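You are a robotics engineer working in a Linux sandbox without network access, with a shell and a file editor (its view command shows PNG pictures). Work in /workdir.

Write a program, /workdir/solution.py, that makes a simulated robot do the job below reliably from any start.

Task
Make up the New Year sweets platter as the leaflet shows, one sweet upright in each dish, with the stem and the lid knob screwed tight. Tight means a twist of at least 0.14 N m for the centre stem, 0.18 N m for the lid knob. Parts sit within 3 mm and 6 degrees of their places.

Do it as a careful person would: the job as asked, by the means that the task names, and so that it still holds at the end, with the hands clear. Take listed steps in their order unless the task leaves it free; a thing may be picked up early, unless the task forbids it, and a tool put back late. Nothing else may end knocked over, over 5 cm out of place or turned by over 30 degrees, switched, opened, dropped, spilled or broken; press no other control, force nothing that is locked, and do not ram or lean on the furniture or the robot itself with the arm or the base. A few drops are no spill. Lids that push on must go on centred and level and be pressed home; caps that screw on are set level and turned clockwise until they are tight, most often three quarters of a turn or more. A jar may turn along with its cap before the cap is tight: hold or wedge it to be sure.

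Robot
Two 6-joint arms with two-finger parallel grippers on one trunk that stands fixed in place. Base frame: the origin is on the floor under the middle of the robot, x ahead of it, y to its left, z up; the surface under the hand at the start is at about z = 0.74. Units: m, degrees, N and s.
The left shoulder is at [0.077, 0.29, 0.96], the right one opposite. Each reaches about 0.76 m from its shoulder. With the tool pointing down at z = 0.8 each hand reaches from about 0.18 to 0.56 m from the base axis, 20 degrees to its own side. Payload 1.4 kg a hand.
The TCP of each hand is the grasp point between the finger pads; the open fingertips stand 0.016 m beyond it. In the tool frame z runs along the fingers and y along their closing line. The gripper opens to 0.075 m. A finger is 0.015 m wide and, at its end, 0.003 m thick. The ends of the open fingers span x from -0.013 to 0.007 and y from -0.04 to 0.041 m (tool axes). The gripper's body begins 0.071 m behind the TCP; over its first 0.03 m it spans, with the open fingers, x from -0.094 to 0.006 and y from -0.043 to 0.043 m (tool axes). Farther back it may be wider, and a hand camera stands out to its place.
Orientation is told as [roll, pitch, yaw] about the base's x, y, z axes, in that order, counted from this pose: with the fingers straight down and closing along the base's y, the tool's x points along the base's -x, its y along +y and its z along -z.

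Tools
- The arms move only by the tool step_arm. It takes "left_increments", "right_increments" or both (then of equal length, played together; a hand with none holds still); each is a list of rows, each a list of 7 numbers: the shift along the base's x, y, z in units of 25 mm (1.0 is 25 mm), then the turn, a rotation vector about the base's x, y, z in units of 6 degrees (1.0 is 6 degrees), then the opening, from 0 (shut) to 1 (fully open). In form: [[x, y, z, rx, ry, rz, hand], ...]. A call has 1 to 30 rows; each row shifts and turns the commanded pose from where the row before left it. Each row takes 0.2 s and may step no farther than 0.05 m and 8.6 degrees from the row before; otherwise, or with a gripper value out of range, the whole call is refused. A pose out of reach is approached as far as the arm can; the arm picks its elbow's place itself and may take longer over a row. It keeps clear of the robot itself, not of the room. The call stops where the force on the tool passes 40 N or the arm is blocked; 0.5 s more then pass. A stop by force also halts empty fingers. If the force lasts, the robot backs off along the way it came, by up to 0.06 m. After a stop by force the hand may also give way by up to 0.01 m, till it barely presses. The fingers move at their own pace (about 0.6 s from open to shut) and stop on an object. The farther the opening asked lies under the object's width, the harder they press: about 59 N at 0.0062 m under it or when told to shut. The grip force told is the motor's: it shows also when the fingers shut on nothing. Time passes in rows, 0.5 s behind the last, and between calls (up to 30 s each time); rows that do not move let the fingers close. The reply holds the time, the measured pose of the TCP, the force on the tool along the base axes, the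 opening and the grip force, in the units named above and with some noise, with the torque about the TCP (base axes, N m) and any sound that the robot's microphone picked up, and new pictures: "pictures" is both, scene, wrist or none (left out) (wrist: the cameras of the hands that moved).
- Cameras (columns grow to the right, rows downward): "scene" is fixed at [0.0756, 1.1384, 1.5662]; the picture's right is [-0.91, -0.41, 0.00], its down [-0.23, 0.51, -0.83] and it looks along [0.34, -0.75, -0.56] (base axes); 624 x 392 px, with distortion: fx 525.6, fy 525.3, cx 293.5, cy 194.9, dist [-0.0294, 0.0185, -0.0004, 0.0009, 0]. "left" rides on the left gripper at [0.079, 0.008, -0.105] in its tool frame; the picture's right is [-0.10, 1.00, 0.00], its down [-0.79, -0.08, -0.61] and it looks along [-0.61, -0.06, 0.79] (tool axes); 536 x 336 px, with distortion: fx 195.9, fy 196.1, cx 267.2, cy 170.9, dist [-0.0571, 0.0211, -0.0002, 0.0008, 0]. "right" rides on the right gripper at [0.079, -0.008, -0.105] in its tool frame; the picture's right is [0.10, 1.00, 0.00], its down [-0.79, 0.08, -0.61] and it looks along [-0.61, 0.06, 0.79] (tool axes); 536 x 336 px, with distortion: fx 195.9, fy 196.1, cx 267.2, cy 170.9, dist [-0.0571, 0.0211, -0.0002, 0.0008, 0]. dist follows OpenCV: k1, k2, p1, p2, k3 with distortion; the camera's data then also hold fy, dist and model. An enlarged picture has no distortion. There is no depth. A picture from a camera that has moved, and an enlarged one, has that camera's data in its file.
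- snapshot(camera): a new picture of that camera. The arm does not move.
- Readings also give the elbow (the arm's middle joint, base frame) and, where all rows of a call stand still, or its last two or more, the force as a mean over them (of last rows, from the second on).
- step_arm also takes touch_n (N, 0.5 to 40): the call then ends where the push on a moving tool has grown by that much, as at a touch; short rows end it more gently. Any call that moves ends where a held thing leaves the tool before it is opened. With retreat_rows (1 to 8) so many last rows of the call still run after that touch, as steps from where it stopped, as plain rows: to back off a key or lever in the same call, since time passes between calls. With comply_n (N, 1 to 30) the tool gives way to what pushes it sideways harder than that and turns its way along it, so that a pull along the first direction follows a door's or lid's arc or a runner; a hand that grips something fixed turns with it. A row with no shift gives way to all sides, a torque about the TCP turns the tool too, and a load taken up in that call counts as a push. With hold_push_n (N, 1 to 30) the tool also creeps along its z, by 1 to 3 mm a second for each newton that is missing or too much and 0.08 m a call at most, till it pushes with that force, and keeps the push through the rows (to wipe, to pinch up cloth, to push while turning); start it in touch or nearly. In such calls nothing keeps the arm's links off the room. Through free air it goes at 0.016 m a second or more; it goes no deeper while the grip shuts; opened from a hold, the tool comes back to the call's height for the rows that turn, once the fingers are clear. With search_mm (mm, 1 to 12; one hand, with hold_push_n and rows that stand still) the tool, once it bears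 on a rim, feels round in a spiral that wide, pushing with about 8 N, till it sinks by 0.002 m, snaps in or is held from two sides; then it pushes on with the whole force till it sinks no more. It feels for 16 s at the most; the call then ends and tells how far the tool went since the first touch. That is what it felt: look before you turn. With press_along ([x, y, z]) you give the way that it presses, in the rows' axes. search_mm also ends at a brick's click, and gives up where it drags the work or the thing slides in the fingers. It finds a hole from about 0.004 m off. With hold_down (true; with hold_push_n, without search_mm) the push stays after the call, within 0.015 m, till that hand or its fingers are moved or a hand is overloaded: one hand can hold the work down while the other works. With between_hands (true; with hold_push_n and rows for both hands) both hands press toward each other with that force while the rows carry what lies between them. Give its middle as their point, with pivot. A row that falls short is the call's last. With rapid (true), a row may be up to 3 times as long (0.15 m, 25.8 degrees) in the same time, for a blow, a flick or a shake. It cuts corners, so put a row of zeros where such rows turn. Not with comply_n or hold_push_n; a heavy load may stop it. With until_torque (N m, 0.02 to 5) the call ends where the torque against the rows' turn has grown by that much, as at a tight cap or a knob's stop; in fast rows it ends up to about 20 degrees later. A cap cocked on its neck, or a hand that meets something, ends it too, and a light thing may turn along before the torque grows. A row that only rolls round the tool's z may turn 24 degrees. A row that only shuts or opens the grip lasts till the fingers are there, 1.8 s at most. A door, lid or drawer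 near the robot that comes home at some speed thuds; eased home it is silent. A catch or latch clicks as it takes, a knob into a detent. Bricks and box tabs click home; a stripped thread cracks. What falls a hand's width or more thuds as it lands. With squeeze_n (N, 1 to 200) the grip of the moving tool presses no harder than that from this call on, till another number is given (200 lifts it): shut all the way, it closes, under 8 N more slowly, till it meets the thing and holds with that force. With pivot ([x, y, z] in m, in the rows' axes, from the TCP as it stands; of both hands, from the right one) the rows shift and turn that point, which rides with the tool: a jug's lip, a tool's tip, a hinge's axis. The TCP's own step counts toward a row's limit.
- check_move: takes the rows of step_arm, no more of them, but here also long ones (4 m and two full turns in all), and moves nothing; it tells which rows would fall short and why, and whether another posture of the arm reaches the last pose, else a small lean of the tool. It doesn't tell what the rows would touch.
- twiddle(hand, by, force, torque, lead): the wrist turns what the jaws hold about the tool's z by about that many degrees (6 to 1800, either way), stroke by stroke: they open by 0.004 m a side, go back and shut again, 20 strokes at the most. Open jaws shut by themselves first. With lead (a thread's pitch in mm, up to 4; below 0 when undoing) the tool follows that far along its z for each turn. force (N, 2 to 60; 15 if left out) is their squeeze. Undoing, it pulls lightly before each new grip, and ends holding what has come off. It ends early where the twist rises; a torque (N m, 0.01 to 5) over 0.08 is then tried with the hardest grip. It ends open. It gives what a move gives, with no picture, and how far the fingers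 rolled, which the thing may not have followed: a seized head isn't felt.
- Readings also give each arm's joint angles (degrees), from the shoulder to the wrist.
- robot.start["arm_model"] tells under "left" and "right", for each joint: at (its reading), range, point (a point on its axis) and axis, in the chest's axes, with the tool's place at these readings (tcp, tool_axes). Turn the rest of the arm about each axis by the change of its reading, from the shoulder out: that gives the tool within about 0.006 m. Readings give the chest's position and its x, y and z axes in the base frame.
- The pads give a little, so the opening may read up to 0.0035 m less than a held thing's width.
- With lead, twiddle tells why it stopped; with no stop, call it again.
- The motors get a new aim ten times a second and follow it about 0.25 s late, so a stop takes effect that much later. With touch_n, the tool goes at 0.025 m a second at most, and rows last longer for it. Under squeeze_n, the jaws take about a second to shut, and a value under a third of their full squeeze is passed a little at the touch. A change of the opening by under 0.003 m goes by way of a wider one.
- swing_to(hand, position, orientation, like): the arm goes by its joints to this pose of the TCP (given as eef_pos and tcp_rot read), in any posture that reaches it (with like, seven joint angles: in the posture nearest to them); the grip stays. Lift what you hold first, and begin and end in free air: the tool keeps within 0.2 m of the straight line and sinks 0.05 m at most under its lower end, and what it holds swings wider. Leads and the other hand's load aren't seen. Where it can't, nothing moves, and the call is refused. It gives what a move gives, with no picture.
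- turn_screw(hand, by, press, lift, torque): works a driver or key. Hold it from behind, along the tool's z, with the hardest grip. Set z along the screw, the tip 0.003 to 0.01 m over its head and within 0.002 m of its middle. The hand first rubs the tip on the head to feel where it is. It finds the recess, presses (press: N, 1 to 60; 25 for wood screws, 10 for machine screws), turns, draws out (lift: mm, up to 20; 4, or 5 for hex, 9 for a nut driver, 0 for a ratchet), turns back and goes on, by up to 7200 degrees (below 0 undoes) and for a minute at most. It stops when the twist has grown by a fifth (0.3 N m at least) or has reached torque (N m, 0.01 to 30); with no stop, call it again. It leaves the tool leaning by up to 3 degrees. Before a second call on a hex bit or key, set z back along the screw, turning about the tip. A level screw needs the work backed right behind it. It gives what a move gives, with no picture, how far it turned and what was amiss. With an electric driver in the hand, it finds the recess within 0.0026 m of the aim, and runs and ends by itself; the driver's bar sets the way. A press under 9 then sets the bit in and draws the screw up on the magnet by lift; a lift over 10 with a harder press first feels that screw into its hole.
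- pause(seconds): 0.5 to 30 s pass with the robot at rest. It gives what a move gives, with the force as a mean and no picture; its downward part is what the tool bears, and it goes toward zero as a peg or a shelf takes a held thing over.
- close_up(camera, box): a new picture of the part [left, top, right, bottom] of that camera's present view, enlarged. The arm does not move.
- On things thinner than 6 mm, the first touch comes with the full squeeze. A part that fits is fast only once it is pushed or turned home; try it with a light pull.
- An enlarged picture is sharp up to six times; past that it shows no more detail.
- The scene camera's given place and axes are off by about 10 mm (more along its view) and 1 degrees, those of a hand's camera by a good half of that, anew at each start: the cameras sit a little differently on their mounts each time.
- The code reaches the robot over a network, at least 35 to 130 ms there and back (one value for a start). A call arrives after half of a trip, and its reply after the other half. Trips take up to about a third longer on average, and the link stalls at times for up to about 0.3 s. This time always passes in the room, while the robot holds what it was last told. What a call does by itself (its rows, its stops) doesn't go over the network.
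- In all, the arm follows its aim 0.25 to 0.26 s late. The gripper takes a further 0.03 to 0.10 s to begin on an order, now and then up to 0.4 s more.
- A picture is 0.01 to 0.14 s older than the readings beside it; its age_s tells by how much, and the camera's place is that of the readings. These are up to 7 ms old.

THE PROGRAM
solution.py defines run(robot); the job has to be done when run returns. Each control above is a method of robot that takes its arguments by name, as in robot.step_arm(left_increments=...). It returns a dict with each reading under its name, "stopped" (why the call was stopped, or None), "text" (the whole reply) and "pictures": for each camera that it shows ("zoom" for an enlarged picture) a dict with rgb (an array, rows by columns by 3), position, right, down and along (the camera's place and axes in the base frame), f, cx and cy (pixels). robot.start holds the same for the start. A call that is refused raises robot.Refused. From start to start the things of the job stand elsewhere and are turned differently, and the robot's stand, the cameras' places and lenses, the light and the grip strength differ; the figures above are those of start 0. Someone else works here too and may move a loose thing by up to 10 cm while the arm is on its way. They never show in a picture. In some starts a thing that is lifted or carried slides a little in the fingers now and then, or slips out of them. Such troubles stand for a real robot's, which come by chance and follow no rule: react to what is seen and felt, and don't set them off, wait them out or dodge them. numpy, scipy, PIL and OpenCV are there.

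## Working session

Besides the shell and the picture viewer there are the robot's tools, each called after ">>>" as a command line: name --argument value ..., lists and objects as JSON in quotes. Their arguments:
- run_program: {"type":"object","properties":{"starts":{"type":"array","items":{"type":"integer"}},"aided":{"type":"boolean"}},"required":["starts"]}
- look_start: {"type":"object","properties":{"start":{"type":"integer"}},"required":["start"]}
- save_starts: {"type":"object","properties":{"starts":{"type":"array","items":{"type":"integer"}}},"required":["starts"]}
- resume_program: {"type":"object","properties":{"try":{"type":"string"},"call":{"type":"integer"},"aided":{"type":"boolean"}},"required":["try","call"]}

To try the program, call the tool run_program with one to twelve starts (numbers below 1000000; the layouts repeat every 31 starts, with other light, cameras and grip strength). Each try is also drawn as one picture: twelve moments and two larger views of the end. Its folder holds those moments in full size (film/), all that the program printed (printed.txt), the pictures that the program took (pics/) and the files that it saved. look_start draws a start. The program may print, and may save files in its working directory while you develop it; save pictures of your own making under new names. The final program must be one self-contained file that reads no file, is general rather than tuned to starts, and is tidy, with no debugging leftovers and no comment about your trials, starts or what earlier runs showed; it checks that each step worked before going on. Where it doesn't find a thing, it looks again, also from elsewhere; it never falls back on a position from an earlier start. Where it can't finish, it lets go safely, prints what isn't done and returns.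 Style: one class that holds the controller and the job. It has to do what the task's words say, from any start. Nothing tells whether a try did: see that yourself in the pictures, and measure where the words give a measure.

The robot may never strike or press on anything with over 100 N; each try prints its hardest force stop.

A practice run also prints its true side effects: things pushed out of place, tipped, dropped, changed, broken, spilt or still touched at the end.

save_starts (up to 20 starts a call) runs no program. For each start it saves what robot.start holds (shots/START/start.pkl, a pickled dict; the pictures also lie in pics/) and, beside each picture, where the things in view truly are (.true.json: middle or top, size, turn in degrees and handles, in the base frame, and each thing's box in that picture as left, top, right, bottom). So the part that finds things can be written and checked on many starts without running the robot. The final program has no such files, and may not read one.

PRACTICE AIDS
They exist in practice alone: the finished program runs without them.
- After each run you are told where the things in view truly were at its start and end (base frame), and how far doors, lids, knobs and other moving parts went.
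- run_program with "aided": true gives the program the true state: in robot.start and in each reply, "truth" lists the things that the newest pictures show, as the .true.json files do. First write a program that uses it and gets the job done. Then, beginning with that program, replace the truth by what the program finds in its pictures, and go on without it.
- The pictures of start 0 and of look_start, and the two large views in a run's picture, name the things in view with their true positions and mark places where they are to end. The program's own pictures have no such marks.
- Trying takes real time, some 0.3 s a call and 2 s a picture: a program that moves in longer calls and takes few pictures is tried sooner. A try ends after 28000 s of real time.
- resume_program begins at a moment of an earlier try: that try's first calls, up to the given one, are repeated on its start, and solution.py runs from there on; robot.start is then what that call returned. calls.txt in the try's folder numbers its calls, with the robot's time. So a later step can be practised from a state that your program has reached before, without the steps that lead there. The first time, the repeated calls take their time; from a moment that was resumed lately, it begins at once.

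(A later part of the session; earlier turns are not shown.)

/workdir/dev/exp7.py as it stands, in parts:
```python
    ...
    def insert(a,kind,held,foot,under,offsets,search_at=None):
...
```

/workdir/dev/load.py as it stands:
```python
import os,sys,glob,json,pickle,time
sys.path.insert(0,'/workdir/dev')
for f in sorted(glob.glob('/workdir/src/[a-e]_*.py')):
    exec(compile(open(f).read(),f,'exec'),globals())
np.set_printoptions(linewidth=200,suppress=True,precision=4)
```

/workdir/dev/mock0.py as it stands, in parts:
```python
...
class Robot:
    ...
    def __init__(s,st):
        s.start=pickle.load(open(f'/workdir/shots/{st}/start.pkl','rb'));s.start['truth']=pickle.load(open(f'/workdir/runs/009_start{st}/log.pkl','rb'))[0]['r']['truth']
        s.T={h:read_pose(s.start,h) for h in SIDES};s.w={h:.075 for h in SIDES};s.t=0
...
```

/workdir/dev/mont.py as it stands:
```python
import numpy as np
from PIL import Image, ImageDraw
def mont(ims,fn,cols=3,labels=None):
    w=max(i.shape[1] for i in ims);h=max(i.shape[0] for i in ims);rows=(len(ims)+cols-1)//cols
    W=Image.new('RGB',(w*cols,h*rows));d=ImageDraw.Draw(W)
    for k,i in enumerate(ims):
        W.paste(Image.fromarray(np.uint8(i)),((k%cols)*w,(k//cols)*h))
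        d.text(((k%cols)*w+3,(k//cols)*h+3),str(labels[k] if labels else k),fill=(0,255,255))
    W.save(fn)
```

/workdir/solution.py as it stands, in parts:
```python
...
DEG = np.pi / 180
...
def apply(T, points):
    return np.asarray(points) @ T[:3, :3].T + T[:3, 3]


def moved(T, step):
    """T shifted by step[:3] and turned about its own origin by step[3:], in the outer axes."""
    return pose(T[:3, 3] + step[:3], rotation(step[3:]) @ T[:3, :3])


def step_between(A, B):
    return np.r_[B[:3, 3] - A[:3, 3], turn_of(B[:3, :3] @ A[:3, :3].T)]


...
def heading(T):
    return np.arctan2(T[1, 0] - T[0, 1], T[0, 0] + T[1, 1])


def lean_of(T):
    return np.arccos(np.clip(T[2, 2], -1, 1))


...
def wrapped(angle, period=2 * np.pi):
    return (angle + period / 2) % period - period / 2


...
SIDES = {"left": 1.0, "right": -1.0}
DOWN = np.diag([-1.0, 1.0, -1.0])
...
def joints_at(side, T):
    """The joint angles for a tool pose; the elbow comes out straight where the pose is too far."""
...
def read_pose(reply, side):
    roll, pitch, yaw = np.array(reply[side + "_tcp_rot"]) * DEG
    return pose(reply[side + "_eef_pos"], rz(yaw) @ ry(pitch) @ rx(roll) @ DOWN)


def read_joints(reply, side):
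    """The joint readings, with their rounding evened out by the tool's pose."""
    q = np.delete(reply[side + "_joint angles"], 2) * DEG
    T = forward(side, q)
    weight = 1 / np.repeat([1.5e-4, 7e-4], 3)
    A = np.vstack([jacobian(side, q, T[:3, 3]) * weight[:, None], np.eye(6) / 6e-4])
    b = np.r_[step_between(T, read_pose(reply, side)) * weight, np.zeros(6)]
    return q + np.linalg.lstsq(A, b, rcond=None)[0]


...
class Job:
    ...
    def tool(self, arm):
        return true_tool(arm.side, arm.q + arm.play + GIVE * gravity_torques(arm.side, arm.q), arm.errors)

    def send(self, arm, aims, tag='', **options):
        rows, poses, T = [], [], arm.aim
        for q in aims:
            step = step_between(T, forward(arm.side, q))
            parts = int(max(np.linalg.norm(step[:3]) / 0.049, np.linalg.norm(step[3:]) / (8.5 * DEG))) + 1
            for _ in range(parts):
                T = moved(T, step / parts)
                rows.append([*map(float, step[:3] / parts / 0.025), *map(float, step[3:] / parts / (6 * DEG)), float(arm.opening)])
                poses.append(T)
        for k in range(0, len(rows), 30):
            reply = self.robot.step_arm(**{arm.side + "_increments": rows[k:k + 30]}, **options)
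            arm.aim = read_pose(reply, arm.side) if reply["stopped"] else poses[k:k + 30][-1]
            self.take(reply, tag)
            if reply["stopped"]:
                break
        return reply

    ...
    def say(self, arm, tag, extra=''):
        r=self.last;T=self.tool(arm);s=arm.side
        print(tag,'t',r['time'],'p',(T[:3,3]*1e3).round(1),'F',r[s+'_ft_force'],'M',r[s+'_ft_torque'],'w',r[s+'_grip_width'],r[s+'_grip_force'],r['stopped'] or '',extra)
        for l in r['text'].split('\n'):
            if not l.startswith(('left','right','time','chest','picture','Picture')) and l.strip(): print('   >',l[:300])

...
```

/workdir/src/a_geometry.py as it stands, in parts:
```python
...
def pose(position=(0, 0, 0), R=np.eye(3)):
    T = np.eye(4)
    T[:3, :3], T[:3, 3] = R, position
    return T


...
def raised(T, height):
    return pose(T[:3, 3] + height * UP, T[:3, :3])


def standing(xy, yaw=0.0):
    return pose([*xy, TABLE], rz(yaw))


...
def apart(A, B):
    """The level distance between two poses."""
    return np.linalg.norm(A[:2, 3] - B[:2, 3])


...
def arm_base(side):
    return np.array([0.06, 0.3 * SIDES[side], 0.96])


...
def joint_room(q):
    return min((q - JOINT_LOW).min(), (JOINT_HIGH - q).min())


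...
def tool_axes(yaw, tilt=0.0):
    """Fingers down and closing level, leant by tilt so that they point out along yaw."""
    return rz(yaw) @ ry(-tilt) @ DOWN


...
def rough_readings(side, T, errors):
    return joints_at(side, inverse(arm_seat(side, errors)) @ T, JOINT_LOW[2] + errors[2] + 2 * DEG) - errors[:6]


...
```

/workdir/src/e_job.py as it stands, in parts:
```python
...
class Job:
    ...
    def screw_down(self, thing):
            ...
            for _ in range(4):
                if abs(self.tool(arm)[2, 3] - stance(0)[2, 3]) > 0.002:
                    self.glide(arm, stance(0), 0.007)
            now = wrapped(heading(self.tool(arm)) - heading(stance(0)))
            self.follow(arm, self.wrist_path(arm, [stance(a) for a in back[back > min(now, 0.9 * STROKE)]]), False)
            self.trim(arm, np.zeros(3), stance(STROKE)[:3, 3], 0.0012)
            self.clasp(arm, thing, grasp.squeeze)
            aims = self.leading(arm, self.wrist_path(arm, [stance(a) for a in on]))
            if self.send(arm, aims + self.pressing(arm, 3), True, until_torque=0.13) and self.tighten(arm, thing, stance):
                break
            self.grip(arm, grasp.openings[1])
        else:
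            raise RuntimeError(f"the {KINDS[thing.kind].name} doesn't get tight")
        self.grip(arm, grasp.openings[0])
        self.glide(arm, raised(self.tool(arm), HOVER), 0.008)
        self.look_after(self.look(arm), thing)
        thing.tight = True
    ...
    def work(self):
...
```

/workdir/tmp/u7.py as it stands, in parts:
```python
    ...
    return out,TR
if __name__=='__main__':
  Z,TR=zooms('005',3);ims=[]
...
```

```bash
cd /workdir; cat > dev/spy.py <<'E'


# ================================================================ DEV HOOKS
import pickle, sys, time, traceback, functools
np.set_printoptions(linewidth=200, suppress=True, precision=4)
KIND={'round platter':('platter',90),'cream petal dish':('cream',90),'green petal dish':('green',90),'jelly cup':('jelly',0),'chocolate ingot':('ingot',0),'platter lid':('lid',0),'centre stem':('stem',0),'lid knob':('knob',0)}
class Spy:
    def __init__(s,robot):
        s.robot=robot;s.start=robot.start;s.Refused=robot.Refused;s.log=[];s.last=robot.start;s.truth=robot.start.get('truth',[]);s.n=0
    def __getattr__(s,name):
        def call(**k):
            s.n+=1
            r=getattr(s.robot,name)(**k)
            s.log.append((name,k,{a:({c:{d:e for d,e in p.items() if d!='rgb'} for c,p in b.items()} if a=='pictures' else b) for a,b in r.items()}))
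            if 'left_eef_pos' in r: s.last=r
            if r.get('truth') and r.get('pictures'): s.truth=r['truth']
            if r.get('stopped'): say('   !! stop:',r['stopped'][:150])
            if r.get('sound') or 'sound' in r.get('text','').lower(): say('   !! sound:',[l for l in r['text'].split('\n') if 'sound' in l.lower()])
            return r
        return call
DEV=SimpleNamespace(spy=None,out=sys.stdout,depth=0,job=None)
def say(*a): print(f'{DEV.spy.n:4d} {DEV.spy.last["time"]:6.1f}',' '*DEV.depth,*a,file=DEV.out,flush=True)
def truth_of(kind,T):
    c=[t for t in DEV.spy.truth if KIND.get(t['name'],(0,))[0]==kind]
    if not c or T is None: return 'no truth'
    t=min(c,key=lambda t:np.hypot(*(np.array(t['centre'][:2])-T[:2,3])))
    mid=apply(T,[0,0,dict(stem=.034,lid=.025).get(kind,.013)]);f=KINDS[kind].folds
    return 'err mm %s z %.1f yaw %.1f tilt est %.1f true %s'%(((mid[:2]-t['centre'][:2])*1e3).round(1),(T[2,3]-t['foot_top_z'][0])*1e3,0 if f==24 else wrapped(heading(T)/DEG-t['yaw']-KIND[t['name']][1],360/f),lean_of(T)/DEG,t['tilt'])
def fT(T): return 'None' if T is None else '[%.1f %.1f %.1f y%.0f]'%(T[0,3]*1e3,T[1,3]*1e3,(T[2,3]-TABLE)*1e3,heading(T)/DEG)
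def hook_(name,before=None,after=None):
    f=getattr(Job,name)
    @functools.wraps(f)
    def g(self,*a,**k):
        if before: say(name,before(self,*a,**k))
        DEV.depth+=1
        try: r=f(self,*a,**k)
        finally: DEV.depth-=1
        if after: say(name,'->',after(self,r,*a,**k))
        return r
    setattr(Job,name,g)
def ft(arm): r=DEV.spy.last;return 'F %s M %s w %.4f'%(r[arm.side+'_ft_force'],r[arm.side+'_ft_torque'],arm.width)
def fmove(m): return f'{m.arm.side} {m.thing.kind}#{m.thing.number} {fT(m.source)} to {fT(m.goal)} {"seat" if m.seat else "spot"} strain {m.strain:.2f} tilt {np.arccos(-m.grasp.tool[2,2])/DEG:.0f} at {(m.grasp.tool[:2,3]*1e3).round()}'
def all_things(j):
    DEV.spy.truth=getattr(DEV,'all',DEV.spy.start.get('truth',[]))
    return ''.join(f'\n      {t.kind}#{t.number} {"LOST" if t.lost else fT(t.T)} {truth_of(t.kind,t.T)}' for t in j.things)+''.join(f'\n      {a.side} {(a.errors[:6]/DEG).round(1)} {(a.errors[6:9]*1e3).round(1)} {(a.errors[9:12]/DEG).round(2)} {(a.errors[12:15]*1e3).round(1)} {(a.errors[15:]/DEG).round(2)}' for a in j.arms.values())
hook_('make_out',after=lambda j,r,v:all_things(j))
hook_('check_fingers',after=lambda j,r,a:f'{a.side} {(a.errors[6:9]*1e3).round(1)} {(a.errors[9:12]/DEG).round(2)}')
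hook_('carry',before=lambda j,m:fmove(m))
hook_('drag',before=lambda j,g:fT(j.platter.T)+' to '+fT(g),after=lambda j,r,g:fT(j.platter.T)+truth_of('platter',j.platter.T))
hook_('hook',before=lambda j,t:fT(t.T))
hook_('recover',before=lambda j:'')
hook_('screw_down',before=lambda j,t:t.kind)
hook_('pick',after=lambda j,r,m:ft(m.arm))
hook_('measure',after=None)
hook_('recognise',after=lambda j,r,v,t:f'{t.kind} {r} {fT(t.T)} {truth_of(t.kind,t.T)}')
hook_('look_after',after=lambda j,r,v,t:f'{t.kind} {fT(t.T)} {truth_of(t.kind,t.T)}')
def _held(j,a,v): DEV.held=a.held;return a.thing.kind
hook_('check_hold',before=_held,after=lambda j,r,a,v:f'change {(step_between(v.tool@DEV.held,v.tool@a.held)/np.repeat([1e-3,DEG],3)).round(1)} {truth_of(a.thing.kind,v.tool@a.held)}')
def _n(j,*a,**k): DEV.n0=DEV.spy.n
_trim=Job.trim
def trim_(j,arm,point,goal,within,landing=False):
    n=DEV.spy.n;b=apply(j.tool(arm),point)-goal;_trim(j,arm,point,goal,within,landing);say('trim',(b*1e3).round(1),'->',((apply(j.tool(arm),point)-goal)*1e3).round(1),DEV.spy.n-n,'calls')
Job.trim=trim_
hook_('sink',after=lambda j,r,a,p,z:f'{(apply(j.tool(a),p)[2]-z)*1e3:.1f} mm over aim, at {(apply(j.tool(a),p)*1e3).round(1)} '+ft(a))
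hook_('tighten',after=lambda j,r,a,*x:f'{bool(r)} q6 {a.q[5]/DEG:.1f} '+ft(a))
hook_('clasp',after=lambda j,r,a,*x:f'q6 {a.q[5]/DEG:.1f} z {(j.tool(a)[2,3]-TABLE)*1e3:.1f} '+ft(a))
def run(robot):
    DEV.spy=Spy(robot);DEV.out=open('out.txt','w');t0=time.process_time()
    globals()['print']=lambda *a,**k:(__import__('builtins').print(*a,**k),'file' in k or say('PRINT',*a))
    try:
        DEV.job=Job(DEV.spy)
        (globals().get('experiment') or Job.work)(DEV.job)
    except BaseException:
        traceback.print_exc(file=DEV.out);raise
    finally:
        say('end; cpu',round(time.process_time()-t0))
        pickle.dump(dict(start={k:v for k,v in robot.start.items()},log=DEV.spy.log),open('log.pkl','wb'));DEV.out.close()
E
cat > dev/build.py <<'E'
"""build.py [final] [extra.py ...]"""
import sys,glob
src=''.join(open(f).read() for f in sorted(glob.glob('/workdir/src/[a-e]_*.py')))
if 'final' not in sys.argv:
    src+=open('/workdir/dev/spy.py').read()+''.join(open(f).read() for f in sys.argv[1:])
open('/workdir/solution.py','w').write(src)
E
cat > dev/mock.py <<'E'
"""Planner-level mock: ideal arms, true perception."""
import sys;sys.path.insert(0,'/workdir/dev')
from load import *
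import load
from scipy.spatial.transform import Rotation as Rot
exec(open('/workdir/dev/spy.py').read(),vars(load));from load import *
def layout(st):
    tr=json.load(open(glob.glob(f'/workdir/shots/{st}/pics/*scene.true.json')[0]))['things']
    for f in glob.glob(f'/workdir/shots/{st}/pics/*t.true.json')+glob.glob(f'/workdir/shots/{st+31}/pics/*.true.json'):
        tr+=[t for t in json.load(open(f))['things'] if not any(u['name']==t['name'] and np.allclose(u['centre'],t['centre'],atol=.01) for u in tr)]
    return [(KIND[t['name']][0],standing(t['centre'][:2],(t['yaw']+KIND[t['name']][1])*DEG)) for t in tr if t['name'] in KIND]
class Robot:
    class Refused(Exception): pass
    def __init__(s,st):
        s.start=pickle.load(open(f'/workdir/shots/{st}/start.pkl','rb'));s.T={h:read_pose(s.start,h) for h in SIDES};s.w={h:.075 for h in SIDES};s.t=0;s.turn=0
    def reply(s,stop=None):
        r=dict(s.start,time=round(s.t,1),stopped=stop,text='')
        for h in SIDES:
            q=joints_at(h,s.T[h])
            r[h+'_eef_pos']=s.T[h][:3,3].round(4);r[h+'_tcp_rot']=Rot.from_matrix(s.T[h][:3,:3]@DOWN).as_euler('xyz',degrees=True).round(1);r[h+'_joint angles']=np.insert(q/DEG,2,0).round(1);r[h+'_grip_width']=s.w[h]
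        return r
    def step_arm(s,**k):
        stop=None
        for h in SIDES:
            assert len(k.get(h+'_increments',[0]))in range(1,31)
            for row in k.get(h+'_increments',[]):
                assert np.linalg.norm(row[:3])<=2 and np.linalg.norm(row[3:6])<=8.6/6 and 0<=row[6]<=1,row
                s.T[h]=moved(s.T[h],np.r_[np.array(row[:3])*.025,np.array(row[3:6])*6*DEG]);s.t+=.2
                a=DEV.job.arms[h];s.w[h]=row[6]*.075 or (SCREW_GRASPS[s.screw].width if s.screw else a.move.grasp.width if a.move else 0)
        if 'until_torque' in k:
            s.turn+=1;stop='torque' if s.turn>3 else None
        json.dumps(k);s.t+=.6;return s.reply(stop)
    screw=None
def main(st,verbose):
    L=layout(st);r=Robot(st);DEV.spy=Spy(r);DEV.out=sys.stdout if verbose else open(f'/workdir/tmp/mock{st}.txt','w');ev=[]
    class J(Job):
        def look(s,arm,around=None): return SimpleNamespace(arm=arm,tool=s.tool(arm))
        def check_fingers(s,arm): pass
        def refresh(s,view,reach=0): return {t.number for t in s.things}
        def measure(s,view,thing,T,*a): return SimpleNamespace(T=T)
        def recognise(s,view,thing): thing.lost=False;return True
        def make_out(s,views):
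            for k,T in L:
                t=next(t for t in s.things if t.kind==k and t.lost);t.T,t.lost=T,False
            for t in s.things:
                if t.lost: ev.append('MISSING '+t.kind)
            s.things=[t for t in s.things if not t.lost]
        def advance(s,kind): return True if not any(t.kind==kind for t in s.things) else Job.advance(s,kind)
        def carry(s,m): ev.append(f'{m.thing.kind[:2]}{m.arm.side[0].upper()}{"" if m.seat else "*"}{m.strain:.1f}');Job.carry(s,m)
        def hook(s,t): ev.append('HOOK');Job.hook(s,t)
        def drag(s,g): ev.append(f'drag{s.platter.T[:2,3].round(2)}{g[:2,3].round(2)}');Job.drag(s,g)
        def screw_down(s,t): r.screw=t.kind;r.turn=0;Job.screw_down(s,t);r.screw=None
    t0=time.time();DEV.job=J(DEV.spy);DEV.job.work();print(st,' '.join(ev),'| calls',DEV.spy.n,'sim',round(r.t),'cpu',round(time.time()-t0),flush=True)
if __name__=='__main__':
    for st in [a for a in sys.argv[1:] if a!='v']: main(int(st),'v' in sys.argv)
E
python3 dev/mock.py 0 v 2>&1 | grep -v "trim\|look_after\|check_hold" | cut -c1-200 | head -120
```

```text
  18   65.4  carry left jelly#8 [394.0 90.0 0.0 y-26] to [465.0 325.0 0.0 y0] spot strain 0.10 tilt 10 at [-4.  0.]
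  24   78.0   pick -> F [0.0, -0.7, -0.4] M [0.02, -0.01, -0.03] w 0.0430
  28   86.8   sink -> -8.9 mm over aim, at [458.1 324.  728.1] F [0.0, -0.7, -0.4] M [0.02, -0.01, -0.03] w 0.0430
  31   91.2  carry right jelly#9 [366.0 -64.0 0.0 y40] to [360.0 -125.0 0.0 y30] spot strain 0.09 tilt 10 at [-4.  0.]
  37  104.6   pick -> F [1.1, 0.0, -0.4] M [0.02, 0.01, -0.01] w 0.0430
  41  111.8   sink -> -6.6 mm over aim, at [ 354.5 -128.4  730.4] F [1.1, 0.0, -0.4] M [0.02, 0.01, -0.01] w 0.0430
  44  116.2  drag [552.0 22.0 0.0 y0] to [430.0 30.0 0.0 y0]
  50  126.2   pick -> F [1.1, 0.0, -0.4] M [0.02, 0.01, -0.01] w 0.0098
  54  136.0  drag -> [430.0 30.0 0.0 y0]no truth
  54  136.0  carry right stem#1 [630.0 -159.0 0.0 y12] to [430.0 30.0 11.5 y45] seat strain 0.39 tilt 30 at [-7.  0.]
  60  147.4   pick -> F [1.1, 0.0, -0.4] M [0.02, 0.01, -0.01] w 0.0235
  64  155.8   sink -> -11.4 mm over aim, at [424.   24.3 745.6] F [1.1, 0.0, -0.4] M [0.02, 0.01, -0.01] w 0.0235
  65  157.6   sink -> -11.4 mm over aim, at [422.4  22.9 741.1] F [1.1, 0.0, -0.4] M [0.02, 0.01, -0.01] w 0.0235
  68  162.0  screw_down stem
  75  181.2   clasp -> q6 49.6 z 45.1 F [0.0, -0.7, -0.4] M [0.02, -0.01, -0.03] w 0.0235
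  82  195.0   clasp -> q6 49.6 z 43.9 F [0.0, -0.7, -0.4] M [0.02, -0.01, -0.03] w 0.0235
  90  209.8   clasp -> q6 49.6 z 43.9 F [0.0, -0.7, -0.4] M [0.02, -0.01, -0.03] w 0.0235
  97  223.6   clasp -> q6 49.6 z 43.9 F [0.0, -0.7, -0.4] M [0.02, -0.01, -0.03] w 0.0235
  98  227.4      !! stop: torque
 100  229.2    clasp -> q6 -50.1 z 36.0 F [0.0, -0.7, -0.4] M [0.02, -0.01, -0.03] w 0.0235
 101  235.6       !! stop: torque
 101  235.6   tighten -> True q6 -77.9 F [0.0, -0.7, -0.4] M [0.02, -0.01, -0.03] w 0.0235
 104  240.0  carry left cream#2 [397.0 224.0 0.0 y80] to [495.5 30.0 6.0 y0] seat strain 0.50 tilt 20 at [ -6. -30.]
 110  253.2   pick -> F [0.0, -0.7, -0.4] M [0.02, -0.01, -0.03] w 0.0036
 114  263.6   sink -> -13.4 mm over aim, at [488.2  35.3 733.8] F [0.0, -0.7, -0.4] M [0.02, -0.01, -0.03] w 0.0036
 115  265.4   sink -> -13.5 mm over aim, at [486.5  36.4 729.5] F [0.0, -0.7, -0.4] M [0.02, -0.01, -0.03] w 0.0036
 118  269.8  carry left cream#3 [522.0 235.0 0.0 y175] to [397.2 86.7 6.0 y120] seat strain 0.36 tilt 10 at [41.  4.]
 124  281.2   pick -> F [0.0, -0.7, -0.4] M [0.02, -0.01, -0.03] w 0.0036
 128  290.2   sink -> -7.8 mm over aim, at [389.7  90.9 739.4] F [0.0, -0.7, -0.4] M [0.02, -0.01, -0.03] w 0.0036
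 129  292.0   sink -> -8.1 mm over aim, at [387.4  92.2 734.9] F [0.0, -0.7, -0.4] M [0.02, -0.01, -0.03] w 0.0036
 132  296.4  carry left cream#4 [643.0 217.0 0.0 y-168] to [397.2 -26.7 6.0 y-120] seat strain 0.71 tilt 30 at [  4. -36.]
 138  306.8   pick -> F [0.0, -0.7, -0.4] M [0.02, -0.01, -0.03] w 0.0036
 143  318.2   sink -> -10.5 mm over aim, at [392.2 -19.9 736.7] F [0.0, -0.7, -0.4] M [0.02, -0.01, -0.03] w 0.0036
 144  320.0   sink -> -10.7 mm over aim, at [390.8 -18.1 732.3] F [0.0, -0.7, -0.4] M [0.02, -0.01, -0.03] w 0.0036
 147  324.4  carry left green#5 [388.0 342.0 0.0 y100] to [462.8 86.7 6.0 y60] seat strain 0.10 tilt 10 at [41.  4.]
 152  335.0   pick -> F [0.0, -0.7, -0.4] M [0.02, -0.01, -0.03] w 0.0036
 156  344.4   sink -> -11.3 mm over aim, at [454.3  90.3 735.9] F [0.0, -0.7, -0.4] M [0.02, -0.01, -0.03] w 0.0036
 157  346.2   sink -> -11.1 mm over aim, at [452.5  91.  731.9] F [0.0, -0.7, -0.4] M [0.02, -0.01, -0.03] w 0.0036
 160  350.6  carry left green#6 [514.0 495.0 0.0 y0] to [364.5 30.0 6.0 y180] seat strain 0.62 tilt 38 at [41. -7.]
 166  362.8   pick -> F [0.0, -0.7, -0.4] M [0.02, -0.01, -0.03] w 0.0036
 172  378.2   sink -> -6.8 mm over aim, at [358.3  34.8 740.4] F [0.0, -0.7, -0.4] M [0.02, -0.01, -0.03] w 0.0036
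 173  380.0   sink -> -7.2 mm over aim, at [356.2  36.5 735.8] F [0.0, -0.7, -0.4] M [0.02, -0.01, -0.03] w 0.0036
 176  384.4  carry left green#7 [723.0 384.0 0.0 y178] to [375.0 235.0 0.0 y-160] spot strain 1.46 tilt 50 at [ 6. 37.]
 183  398.4   pick -> F [0.0, -0.7, -0.4] M [0.02, -0.01, -0.03] w 0.0036
 187  407.8   sink -> -5.0 mm over aim, at [370.3 239.  732. ] F [0.0, -0.7, -0.4] M [0.02, -0.01, -0.03] w 0.0036
 190  412.2  carry left green#7 [375.0 235.0 0.0 y-160] to [462.8 -26.7 6.0 y-60] seat strain 1.08 tilt 38 at [ 36. -31.]
 195  423.0   pick -> F [0.0, -0.7, -0.4] M [0.02, -0.01, -0.03] w 0.0036
 200  435.0   sink -> -13.6 mm over aim, at [456.8 -19.8 733.6] F [0.0, -0.7, -0.4] M [0.02, -0.01, -0.03] w 0.0036
 201  436.8   sink -> -13.6 mm over aim, at [455.6 -18.2 729.4] F [0.0, -0.7, -0.4] M [0.02, -0.01, -0.03] w 0.0036
 204  441.2  carry left jelly#8 [465.0 325.0 0.0 y0] to [497.5 30.0 8.0 y-60] seat strain 0.14 tilt 20 at [-6.  0.]
 209  451.0   pick -> F [0.0, -0.7, -0.4] M [0.02, -0.01, -0.03] w 0.0430
 213  460.6   sink -> -13.3 mm over aim, at [491.1  33.8 731.7] F [0.0, -0.7, -0.4] M [0.02, -0.01, -0.03] w 0.0430
 216  465.0  carry right jelly#9 [360.0 -125.0 0.0 y30] to [396.2 88.5 8.0 y45] seat strain 0.09 tilt 20 at [-6.  0.]
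 222  479.8   pick -> F [1.1, 0.0, -0.4] M [0.02, 0.01, -0.01] w 0.0430
 226  489.6   sink -> -13.4 mm over aim, at [392.   82.2 731.6] F [1.1, 0.0, -0.4] M [0.02, 0.01, -0.01] w 0.0430
 229  494.0  carry right jelly#10 [380.0 -201.0 0.0 y23] to [396.2 -28.5 8.0 y60] seat strain 0.13 tilt 20 at [-6.  0.]
 234  503.6   pick -> F [1.1, 0.0, -0.4] M [0.02, 0.01, -0.01] w 0.0430
 238  512.2   sink -> -9.5 mm over aim, at [390.7 -32.9 735.5] F [1.1, 0.0, -0.4] M [0.02, 0.01, -0.01] w 0.0430
 241  516.6  carry left ingot#11 [438.0 -137.0 0.0 y2] to [463.8 88.5 8.0 y-30] seat strain 0.62 tilt 45 at [-8.  0.]
 248  534.2   pick -> F [0.0, -0.7, -0.4] M [0.02, -0.01, -0.03] w 0.0320
 252  543.8   sink -> -8.8 mm over aim, at [457.6  91.5 736.2] F [0.0, -0.7, -0.4] M [0.02, -0.01, -0.03] w 0.0320
 255  548.2  carry right ingot#13 [399.0 -292.0 0.0 y-20] to [362.5 30.0 8.0 y90] seat strain 0.20 tilt 10 at [-4.  0.]
 261  561.2   pick -> F [1.1, 0.0, -0.4] M [0.02, 0.01, -0.01] w 0.0320
 265  572.4   sink -> -10.8 mm over aim, at [358.   24.4 734.2] F [1.1, 0.0, -0.4] M [0.02, 0.01, -0.01] w 0.0320
 268  576.8  carry right ingot#12 [366.0 -405.0 0.0 y-81] to [463.8 -28.5 8.0 y30] seat strain 0.20 tilt 10 at [-4.  0.]
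 274  590.2   pick -> F [1.1, 0.0, -0.4] M [0.02, 0.01, -0.01] w 0.0320
 278  601.4   sink -> -12.8 mm over aim, at [457.8 -32.8 732.2] F [1.1, 0.0, -0.4] M [0.02, 0.01, -0.01] w 0.0320
 281  605.8  carry right lid#14 [634.0 -367.0 0.0 y0] to [430.0 30.0 15.7 y45] seat strain 0.30 tilt 30 at [-7.  0.]
 287  616.4   pick -> F [1.1, 0.0, -0.4] M [0.02, 0.01, -0.01] w 0.0285
 291  626.6   sink -> -11.2 mm over aim, at [426.2  25.7 801. ] F [1.1, 0.0, -0.4] M [0.02, 0.01, -0.01] w 0.0285
 293  630.2   sink -> -11.2 mm over aim, at [427.2  25.4 779.5] F [1.1, 0.0, -0.4] M [0.02, 0.01, -0.01] w 0.0285
 296  634.6  carry right knob#15 [394.0 -468.0 0.0 y-32] to [430.0 30.0 66.7 y45] seat strain 0.10 tilt 20 at [-6.  0.]
 301  646.2   pick -> F [1.1, 0.0, -0.4] M [0.02, 0.01, -0.01] w 0.0270
 306  658.2   sink -> -12.1 mm over aim, at [425.7  25.7 800.1] F [1.1, 0.0, -0.4] M [0.02, 0.01, -0.01] w 0.0270
 307  660.0   sink -> -12.4 mm over aim, at [424.6  24.6 795.3] F [1.1, 0.0, -0.4] M [0.02, 0.01, -0.01] w 0.0270
 310  664.4  screw_down knob
 317  683.2   clasp -> q6 49.6 z 89.0 F [0.0, -0.7, -0.4] M [0.02, -0.01, -0.03] w 0.0270
 325  698.0   clasp -> q6 49.6 z 87.5 F [0.0, -0.7, -0.4] M [0.02, -0.01, -0.03] w 0.0270
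 333  712.8   clasp -> q6 49.6 z 87.4 F [0.0, -0.7, -0.4] M [0.02, -0.01, -0.03] w 0.0270
 341  727.6   clasp -> q6 49.6 z 87.2 F [0.0, -0.7, -0.4] M [0.02, -0.01, -0.03] w 0.0270
 342  731.4      !! stop: torque
 344  733.2    clasp -> q6 -50.1 z 78.9 F [0.0, -0.7, -0.4] M [0.02, -0.01, -0.03] w 0.0270
 345  739.6       !! stop: torque
 345  739.6   tighten -> True q6 -78.1 F [0.0, -0.7, -0.4] M [0.02, -0.01, -0.03] w 0.0270
 348  744.0  recover 
The platter is made up.
0 jeL*0.1 jeR*0.1 drag[0.55 0.02][0.43 0.03] stR0.4 crL0.5 crL0.4 crL0.7 grL0.1 grL0.6 grL*1.5 grL1.1 jeL0.1 jeR0.1 jeR0.1 inL0.6 inR0.2 inR0.2 liR0.3 knR0.1 | calls 353 sim 756 cpu 14
```

```bash
cd /workdir; (python3 dev/mock.py 1 2 3 4 5 6 7 8 9 10 > tmp/m1.txt 2>&1 &  python3 dev/mock.py 11 12 13 14 15 16 17 18 19 > tmp/m2.txt 2>&1; wait); cat tmp/m1.txt tmp/m2.txt | cut -c1-260
```

```text
The platter is made up.
1 jeL*0.1 jeR*0.1 inR*0.2 drag[ 0.56 -0.04][ 0.41 -0.03] stR0.1 crL0.6 crL0.3 crL3.1 grL0.3 grL0.2 grL2.1 jeR0.1 jeR0.1 jeL0.1 inR0.2 inR0.3 inR0.3 liR0.5 knR0.1 | calls 354 sim 755 cpu 16
The platter is made up.
2 jeR*0.1 inL*0.2 drag[0.5  0.12][0.41 0.04] stR0.1 crL0.5 crL0.4 crL0.6 grL0.1 grL0.6 grL1.2 jeL0.1 jeR0.1 jeR0.1 inL0.1 inR0.3 inR0.3 liR0.4 knR0.1 | calls 338 sim 738 cpu 14
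Giving up: no grasp takes the centre stem to its place.
Not done: centre stem, cream dish, cream dish, cream dish, green dish, green dish, green dish, jelly cup, jelly cup, jelly cup, chocolate ingot, chocolate ingot, chocolate ingot, lid, lid knob.
3 drag[ 0.45 -0.03][0.42 0.02] | calls 32 sim 94 cpu 1
The platter is made up.
4 stR*0.1 jeR*0.1 inL*0.2 drag[0.6  0.01][ 0.47 -0.02] stR0.1 crL0.8 crL0.4 crL1.0 grL0.2 grL1.2 HOOK grL*1.0 grR1.1 jeR0.3 jeR0.1 jeR0.2 inR0.2 inL0.1 inR0.3 liR0.5 knR0.1 | calls 377 sim 785 cpu 14
The platter is made up.
5 jeL*0.1 drag[0.5  0.07][0.41 0.04] stR0.3 crL0.5 crL0.3 crL0.2 grL0.3 grL0.9 grL*0.8 grR0.6 jeL0.1 jeR0.1 jeL0.1 inL0.1 inR0.3 inR*1.0 inL0.2 liR0.1 knR0.1 | calls 356 sim 779 cpu 18
The platter is made up.
6 jeL*0.1 inR*0.2 drag[0.5  0.01][0.41 0.03] stR0.1 crL0.4 crL0.6 HOOK crL1.1 grL0.2 grL0.3 grL*1.1 grR0.2 jeR0.1 jeR0.1 jeL0.1 inL0.3 inR0.2 inR0.2 liR0.1 knR0.1 | calls 353 sim 770 cpu 13
The platter is made up.
7 jeR*0.1 inL*0.2 knR*0.1 drag[0.5  0.07][0.41 0.03] stR0.3 crL0.6 crL0.4 crL0.3 grL0.2 grL0.3 grL1.2 jeR0.1 jeR0.1 jeR0.1 inL0.1 inR0.2 inR0.2 liR0.1 knR0.2 | calls 357 sim 771 cpu 12
The platter is made up.
8 jeL*0.1 jeR*0.1 inR*0.1 drag[0.56 0.06][0.43 0.03] stR0.5 crL0.5 crL0.3 crL0.4 grL0.7 grL0.3 grL*1.7 grR0.2 jeL0.1 jeR0.1 jeR0.1 inL1.1 inR0.3 inR0.3 liR0.3 knR0.2 | calls 371 sim 792 cpu 17
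The platter is made up.
9 jeL*0.1 jeL*0.1 inR*0.2 drag[ 0.5  -0.04][0.4 0. ] stR0.3 crL0.5 crL0.5 crL0.4 grL0.3 grL0.2 grL*0.6 grR0.4 jeR0.1 jeR0.1 jeL0.1 inR0.6 inR0.2 inR0.1 liR0.1 knR0.1 | calls 367 sim 782 cpu 17
The platter is made up.
10 jeL*0.1 drag[0.5  0.02][0.41 0.03] stR0.1 crL0.5 crL0.3 crL0.6 grL0.3 grL0.2 grL1.2 jeR0.1 jeR0.1 jeL0.1 inL0.2 inR0.2 inR0.2 liR0.1 knR0.1 | calls 322 sim 695 cpu 12
Giving up: no grasp takes the centre stem to its place.
Not done: centre stem, cream dish, cream dish, cream dish, green dish, green dish, green dish, jelly cup, jelly cup, jelly cup, chocolate ingot, chocolate ingot, chocolate ingot, lid, lid knob.
11 inL*0.2 drag[0.5  0.01][0.41 0.02] | calls 48 sim 135 cpu 4
The platter is made up.
12 jeR*0.1 jeR*0.1 drag[0.48 0.02][0.41 0.03] stR0.1 crL0.4 crL0.3 crL0.6 grL1.0 grL0.2 grL*1.0 grL1.1 jeL0.1 jeR0.1 jeR0.1 inL0.1 inR0.2 inR0.2 liR0.1 knR0.1 | calls 346 sim 741 cpu 17
Giving up: a cream dish is out of reach.
Not done: cream dish, green dish, green dish, green dish, jelly cup, jelly cup, jelly cup, chocolate ingot, chocolate ingot, chocolate ingot, lid, lid knob.
13 jeL*0.1 jeR*0.1 knR*0.1 drag[0.5  0.11][0.41 0.03] stR0.4 crL0.4 crL0.8 HOOK | calls 155 sim 353 cpu 10
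Giving up: a cream dish is out of reach.
Not done: cream dish, green dish, green dish, green dish, jelly cup, jelly cup, jelly cup, chocolate ingot, chocolate ingot, chocolate ingot, lid, lid knob.
14 jeL*0.1 inR*0.2 drag[ 0.56 -0.04][ 0.42 -0.01] stR2.0 crL1.5 crL0.6 HOOK | calls 142 sim 320 cpu 6
Giving up: a green dish is out of reach.
Not done: green dish, jelly cup, jelly cup, jelly cup, chocolate ingot, chocolate ingot, chocolate ingot, lid, lid knob.
15 jeR*0.1 inL*0.2 drag[0.56 0.12][0.44 0.04] stR0.1 crL0.2 crL0.6 crL0.7 grL0.2 grL0.2 HOOK | calls 187 sim 409 cpu 8
The platter is made up.
16 stR*0.1 jeL*0.1 jeL*0.1 inR*0.2 drag[0.46 0.16][0.41 0.03] stR0.2 crL0.5 crL0.3 crL0.3 grL0.2 grL0.3 grL*1.0 grL0.9 jeL0.1 jeR0.1 jeL0.1 inL0.2 inR0.2 inR0.2 liR0.1 knR0.2 | calls 380 sim 818 cpu 18
Giving up: a green dish is out of reach.
Not done: green dish, jelly cup, jelly cup, jelly cup, chocolate ingot, chocolate ingot, chocolate ingot, lid, lid knob.
17 jeR*0.1 inR*0.3 drag[0.54 0.09][0.42 0.04] stR0.5 crL0.6 crL0.3 crL1.0 grL1.5 grL0.3 HOOK | calls 187 sim 412 cpu 8
The platter is made up.
18 jeL*0.1 inR*0.2 drag[0.6  0.02][0.46 0.03] stR0.3 crL0.7 crL0.4 crL1.0 grL0.2 grL1.1 grL*0.5 grL0.1 jeR0.3 jeL0.1 jeR0.1 inL1.9 inR0.2 inR0.1 liR0.3 knR0.1 | calls 356 sim 760 cpu 9
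The platter is made up.
19 jeR*0.1 drag[0.54 0.01][0.44 0.03] stR0.1 crL0.4 crL0.7 crL0.2 grL0.7 grL0.7 grL*1.2 grR0.6 jeL0.1 jeR0.1 jeR0.3 inL0.7 inR0.2 inR0.2 liR0.6 knR0.1 | calls 351 sim 746 cpu 10
```

```bash
cd /workdir; cat > tmp/w2.py <<'E'
import sys;sys.path.insert(0,'/workdir/dev')
from mock import *
for st in range(20):
    L=layout(st);P=[T for k,T in L if k=='platter'][0]
    far=sorted([(min(apart(T,pose(arm_base(s))) for s in SIDES),k,T) for k,T in L],key=lambda a:-a[0])[:4]
    print(st,P[:2,3],' '.join(f'{k}:{r:.3f}({T[0,3]:.2f},{T[1,3]:.2f},y{heading(T)/DEG:.0f})' for r,k,T in far))
arm=SimpleNamespace(side='right',errors=ERROR_MEANS.copy())
for kind in('stem','cream'):
  for g in GRASPS[kind][:8]:
    tilt=np.arccos(-g.tool[2,2])/DEG
    out=[]
    for rise in (0.0,0.03,0.05):
        rr=[r for r in np.arange(.4,.8,.002) if joint_room(rough_readings('right',raised(pose([.06+r,-.3,TABLE+g.tool[2,3]],tool_axes(0,tilt*DEG)),rise),arm.errors))>4*DEG]
        out.append(max(rr))
    print(kind,round(tilt),np.round(out,3),'lowest',apply(g.tool,g.hands[0])[:,2].min().round(4),'camera lowest',apply(g.tool,g.hands[0][g.hands[0][:,2]<-.1])[:,2].min().round(4))
E
python3 tmp/w2.py
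```

```text
0 [0.552 0.022] green:0.668(0.72,0.38,y178) cream:0.589(0.64,0.22,y-168) stem:0.587(0.63,-0.16,y-93) lid:0.578(0.63,-0.37,y-165)
1 [ 0.555 -0.04 ] cream:0.709(0.77,0.26,y81) lid:0.627(0.68,-0.41,y-1) cream:0.572(0.62,0.17,y-101) ingot:0.570(0.62,-0.22,y164)
2 [0.504 0.12 ] green:0.655(0.67,0.53,y-95) lid:0.607(0.67,-0.26,y-4) ingot:0.576(0.59,-0.08,y4) cream:0.546(0.60,0.33,y180)
3 [ 0.447 -0.031] stem:0.619(0.68,-0.30,y123) green:0.519(0.57,0.36,y-131) cream:0.511(0.56,0.17,y180) platter:0.471(0.45,-0.03,y-1)
4 [0.605 0.01 ] green:0.681(0.73,0.39,y49) cream:0.640(0.69,0.22,y-177) lid:0.620(0.68,-0.36,y-104) platter:0.617(0.60,0.01,y0)
5 [0.501 0.067] green:0.582(0.63,0.41,y30) stem:0.565(0.59,-0.10,y48) cream:0.525(0.58,0.27,y173) platter:0.499(0.50,0.07,y0)
6 [0.505 0.013] cream:0.676(0.74,0.30,y176) green:0.603(0.63,0.49,y11) platter:0.530(0.51,0.01,y-1) lid:0.523(0.57,-0.41,y-166)
7 [0.505 0.072] green:0.675(0.70,0.50,y-77) stem:0.571(0.60,-0.13,y-121) cream:0.532(0.59,0.27,y-178) platter:0.500(0.51,0.07,y-3)
8 [0.555 0.06 ] green:0.667(0.69,0.51,y52) stem:0.629(0.66,-0.12,y-110) cream:0.596(0.65,0.34,y-89) ingot:0.556(0.58,-0.12,y172)
9 [ 0.505 -0.04 ] green:0.575(0.64,0.31,y-9) cream:0.554(0.60,0.17,y-175) stem:0.544(0.59,-0.19,y-84) platter:0.515(0.51,-0.04,y0)
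10 [0.497 0.016] green:0.664(0.72,0.38,y-127) cream:0.550(0.60,0.23,y180) platter:0.521(0.50,0.02,y-8) stem:0.509(0.55,-0.16,y-27)
11 [0.505 0.01 ] stem:0.653(0.71,-0.22,y-133) cream:0.550(0.60,0.23,y180) green:0.550(0.60,0.41,y-74) platter:0.531(0.51,0.01,y0)
12 [0.485 0.024] green:0.650(0.70,0.42,y176) cream:0.550(0.60,0.23,y180) platter:0.507(0.48,0.02,y2) lid:0.489(0.54,-0.37,y-2)
13 [0.505 0.11 ] cream:0.712(0.77,0.40,y180) green:0.600(0.64,0.46,y13) stem:0.596(0.60,-0.05,y-168) lid:0.486(0.54,-0.26,y0)
14 [ 0.555 -0.04 ] cream:0.723(0.78,0.25,y162) green:0.692(0.74,0.43,y169) stem:0.643(0.70,-0.32,y-55) platter:0.559(0.56,-0.04,y0)
15 [0.562 0.118] green:0.717(0.74,0.51,y-177) cream:0.656(0.71,0.38,y93) lid:0.556(0.61,-0.33,y-147) ingot:0.555(0.57,-0.09,y157)
16 [0.455 0.16 ] green:0.643(0.67,0.49,y-157) cream:0.501(0.56,0.38,y180) ingot:0.499(0.52,-0.10,y-38) stem:0.489(0.47,-0.04,y123)
17 [0.539 0.094] green:0.717(0.73,0.54,y-46) stem:0.635(0.68,-0.14,y52) cream:0.596(0.66,0.33,y180) jelly:0.587(0.60,-0.08,y-127)
18 [0.605 0.02 ] green:0.648(0.70,0.38,y-88) cream:0.641(0.70,0.23,y-173) platter:0.613(0.60,0.02,y-3) stem:0.585(0.62,-0.15,y-150)
19 [0.539 0.014] green:0.659(0.69,0.48,y12) lid:0.656(0.71,-0.41,y140) cream:0.600(0.66,0.31,y28) jelly:0.572(0.62,-0.19,y-78)
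stem 10 [0.526 0.522 0.518] lowest 0.017 camera lowest 0.1234
stem 0 [0.484 0.48  0.476] lowest 0.017 camera lowest 0.136
stem 10 [0.526 0.522 0.518] lowest 0.017 camera lowest 0.1173
stem 20 [0.57  0.566 0.562] lowest 0.0169 camera lowest 0.0956
stem 30 [0.612 0.608 0.604] lowest 0.0169 camera lowest 0.0716
stem 38 [0.644 0.642 0.638] lowest 0.0169 camera lowest 0.0511
stem 45 [0.67  0.668 0.666] lowest 0.0169 camera lowest 0.0326
stem 50 [0.688 0.686 0.684] lowest 0.0168 camera lowest 0.0192
cream 10 [0.526 0.522 0.52 ] lowest 0.0125 camera lowest 0.1189
cream 0 [0.484 0.482 0.478] lowest 0.0125 camera lowest 0.1315
cream 10 [0.526 0.522 0.52 ] lowest 0.0125 camera lowest 0.1128
cream 20 [0.57  0.566 0.562] lowest 0.0124 camera lowest 0.0911
cream 30 [0.612 0.608 0.606] lowest 0.0124 camera lowest 0.0671
cream 38 [0.644 0.642 0.64 ] lowest 0.0124 camera lowest 0.0466
cream 45 [0.67  0.668 0.666] lowest 0.0124 camera lowest 0.0281
cream 50 [0.688 0.686 0.686] lowest 0.0123 camera lowest 0.0147
```

```bash
cd /workdir; python3 - <<'E'
import json,glob
for s in (11,3,13):
    t=json.load(open(glob.glob(f'shots/{s}/pics/*scene.true.json')[0]))
    print([x for x in t['things'] if 'leaf' in x['name'] or 'round' in x['name']], [k for k in t])
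import sys;sys.path.insert(0,'dev')
from mont import mont
import cv2,numpy as np
ims=[cv2.resize(cv2.imread(f'shots/{s}/pics/000_{c}.png')[...,::-1],None,fx=1.4,fy=1.4,interpolation=cv2.INTER_CUBIC) for s in(11,13) for c in('scene','right')]
mont(ims,'tmp/a.png',2)
E
```

```text
[{'name': 'round platter', 'centre': [0.505, 0.01, 0.752], 'size': [0.238, 0.238, 0.024], 'yaw': -90.0, 'tilt': 0, 'foot_top_z': [0.74, 0.764], 'box': [240, 167, 312, 225]}] ['time_s', 'things']
[{'name': 'round platter', 'centre': [0.447, -0.031, 0.752], 'size': [0.238, 0.238, 0.024], 'yaw': -91.0, 'tilt': 0, 'foot_top_z': [0.74, 0.764], 'box': [241, 145, 343, 211]}] ['time_s', 'things']
[{'name': 'round platter', 'centre': [0.505, 0.11, 0.752], 'size': [0.238, 0.238, 0.024], 'yaw': -90.0, 'tilt': 0, 'foot_top_z': [0.74, 0.764], 'box': [278, 174, 366, 211]}] ['time_s', 'things']
```

View /workdir/tmp/a.png

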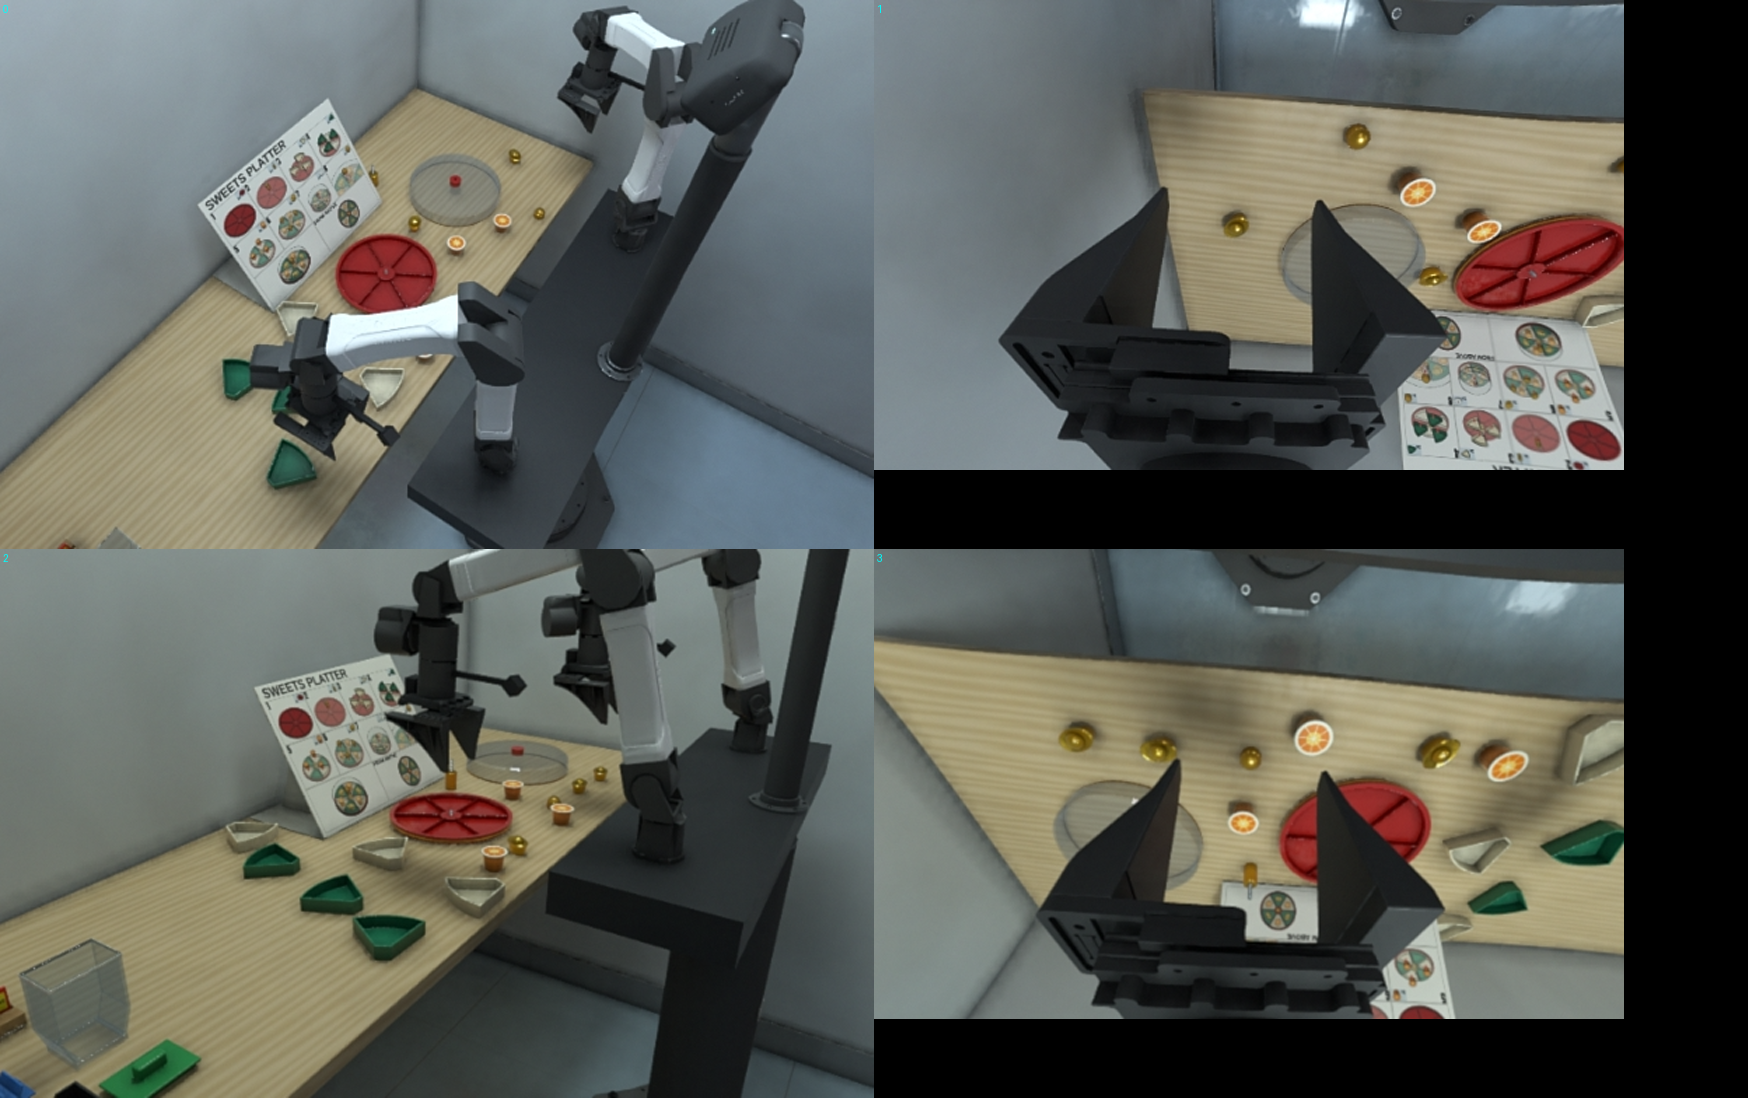

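```bash
cd /workdir; tail -22 tmp/u4.py; python3 - <<'E'
import sys;sys.path.insert(0,'dev')
from lib import *
V=pickle.load(open('tmp/V.pkl','rb'));print(type(V),len(V),type(V[0]),V[0].keys() if isinstance(V[0],dict) else [type(x) for x in V[0]] if isinstance(V[0],(list,tuple)) else vars(V[0]).keys())
E
grep -rhi "leaflet" runs/009_start0/pics/*.json start0/pics/*.json | head -3 | cut -c1-300; python3 - <<'E'
import pickle
L=pickle.load(open('/workdir/runs/009_start0/log.pkl','rb'))
print({t['name'] for e in L for t in e['r'].get('truth',[])})
E
```

```text
        x=np.zeros(12);t0=time.time()
        for ps in range(3):
            D=[]
            for v in V:
                v.T=campose(v,x);obs=[]
                for k,P in TR:
                    if ps==0 and k!='platter': continue
                    if ps==1 and k not in('platter','cream','green','jelly'): continue
                    px=edges_in(v,k,P)[1]
                    if (sample(v.free,px[None])>.9).mean()<.6 or np.linalg.norm(P[:3,3]-v.T[:3,3])>.55: continue
                    if ps==0: T,sc=search(v,k,[raised(pose(P[:3,3],rz(a*DEG)@P[:3,:3]),z) for z in(0,-.02,.02) for a in(-6,-3,0,3,6)],.06,.003)
                    else: T,sc=search(v,k,[P],.02 if ps==1 else .008)
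                    big=k in('platter','cream','green')
                    f=fit(v,k,T,[.02]*3+[.06 if big else .01]*3,slack=.008 if ps==0 else .003)
                    if f.match>.65: obs.append((k,P,f))
                if obs and any(k in('platter','cream','green') for k,_,_ in obs) or len(obs)>2:
                    C,A=resect(v,obs);D.append((v,C,A,obs))
            def res(x): return np.r_[np.concatenate([np.linalg.cholesky(np.linalg.inv(np.linalg.inv(A)+np.diag([1e-6]*3+[1e-5]*3))).T@step_between(C,campose(v,x)) for v,C,A,o in D]),x/np.r_[[.06]*6,[.006]*3,[.01]*3]]
            r=least_squares(res,x,x_scale=.01,loss='soft_l1');x=r.x
            print(st,side,ps,len(D),sum(len(d[3]) for d in D),'off',(x[:6]/DEG).round(1),'cam',(x[6:9]*1e3).round(1),(x[9:]/DEG).round(1),'cost',round(r.cost,1),round(time.time()-t0))
        for v,C,A,obs in D: v.T0=v.T;v.T=C;v.A=A;v.st=st;v.obs=obs;del v.image;OUT.append(v)
  pickle.dump(OUT,open('tmp/V.pkl','wb'))
<class 'list'> 324 <class 'types.SimpleNamespace'> dict_keys(['rgb', 'free', 'T', 'side', 'q', 'M', 'focal', 'centre', 'dist', 'lag', 'T0', 'A', 'st', 'obs'])
{'centre stem', 'lid knob', 'jelly cup', 'platter lid', 'chocolate ingot', 'cream petal dish', 'green petal dish', 'round platter'}
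```

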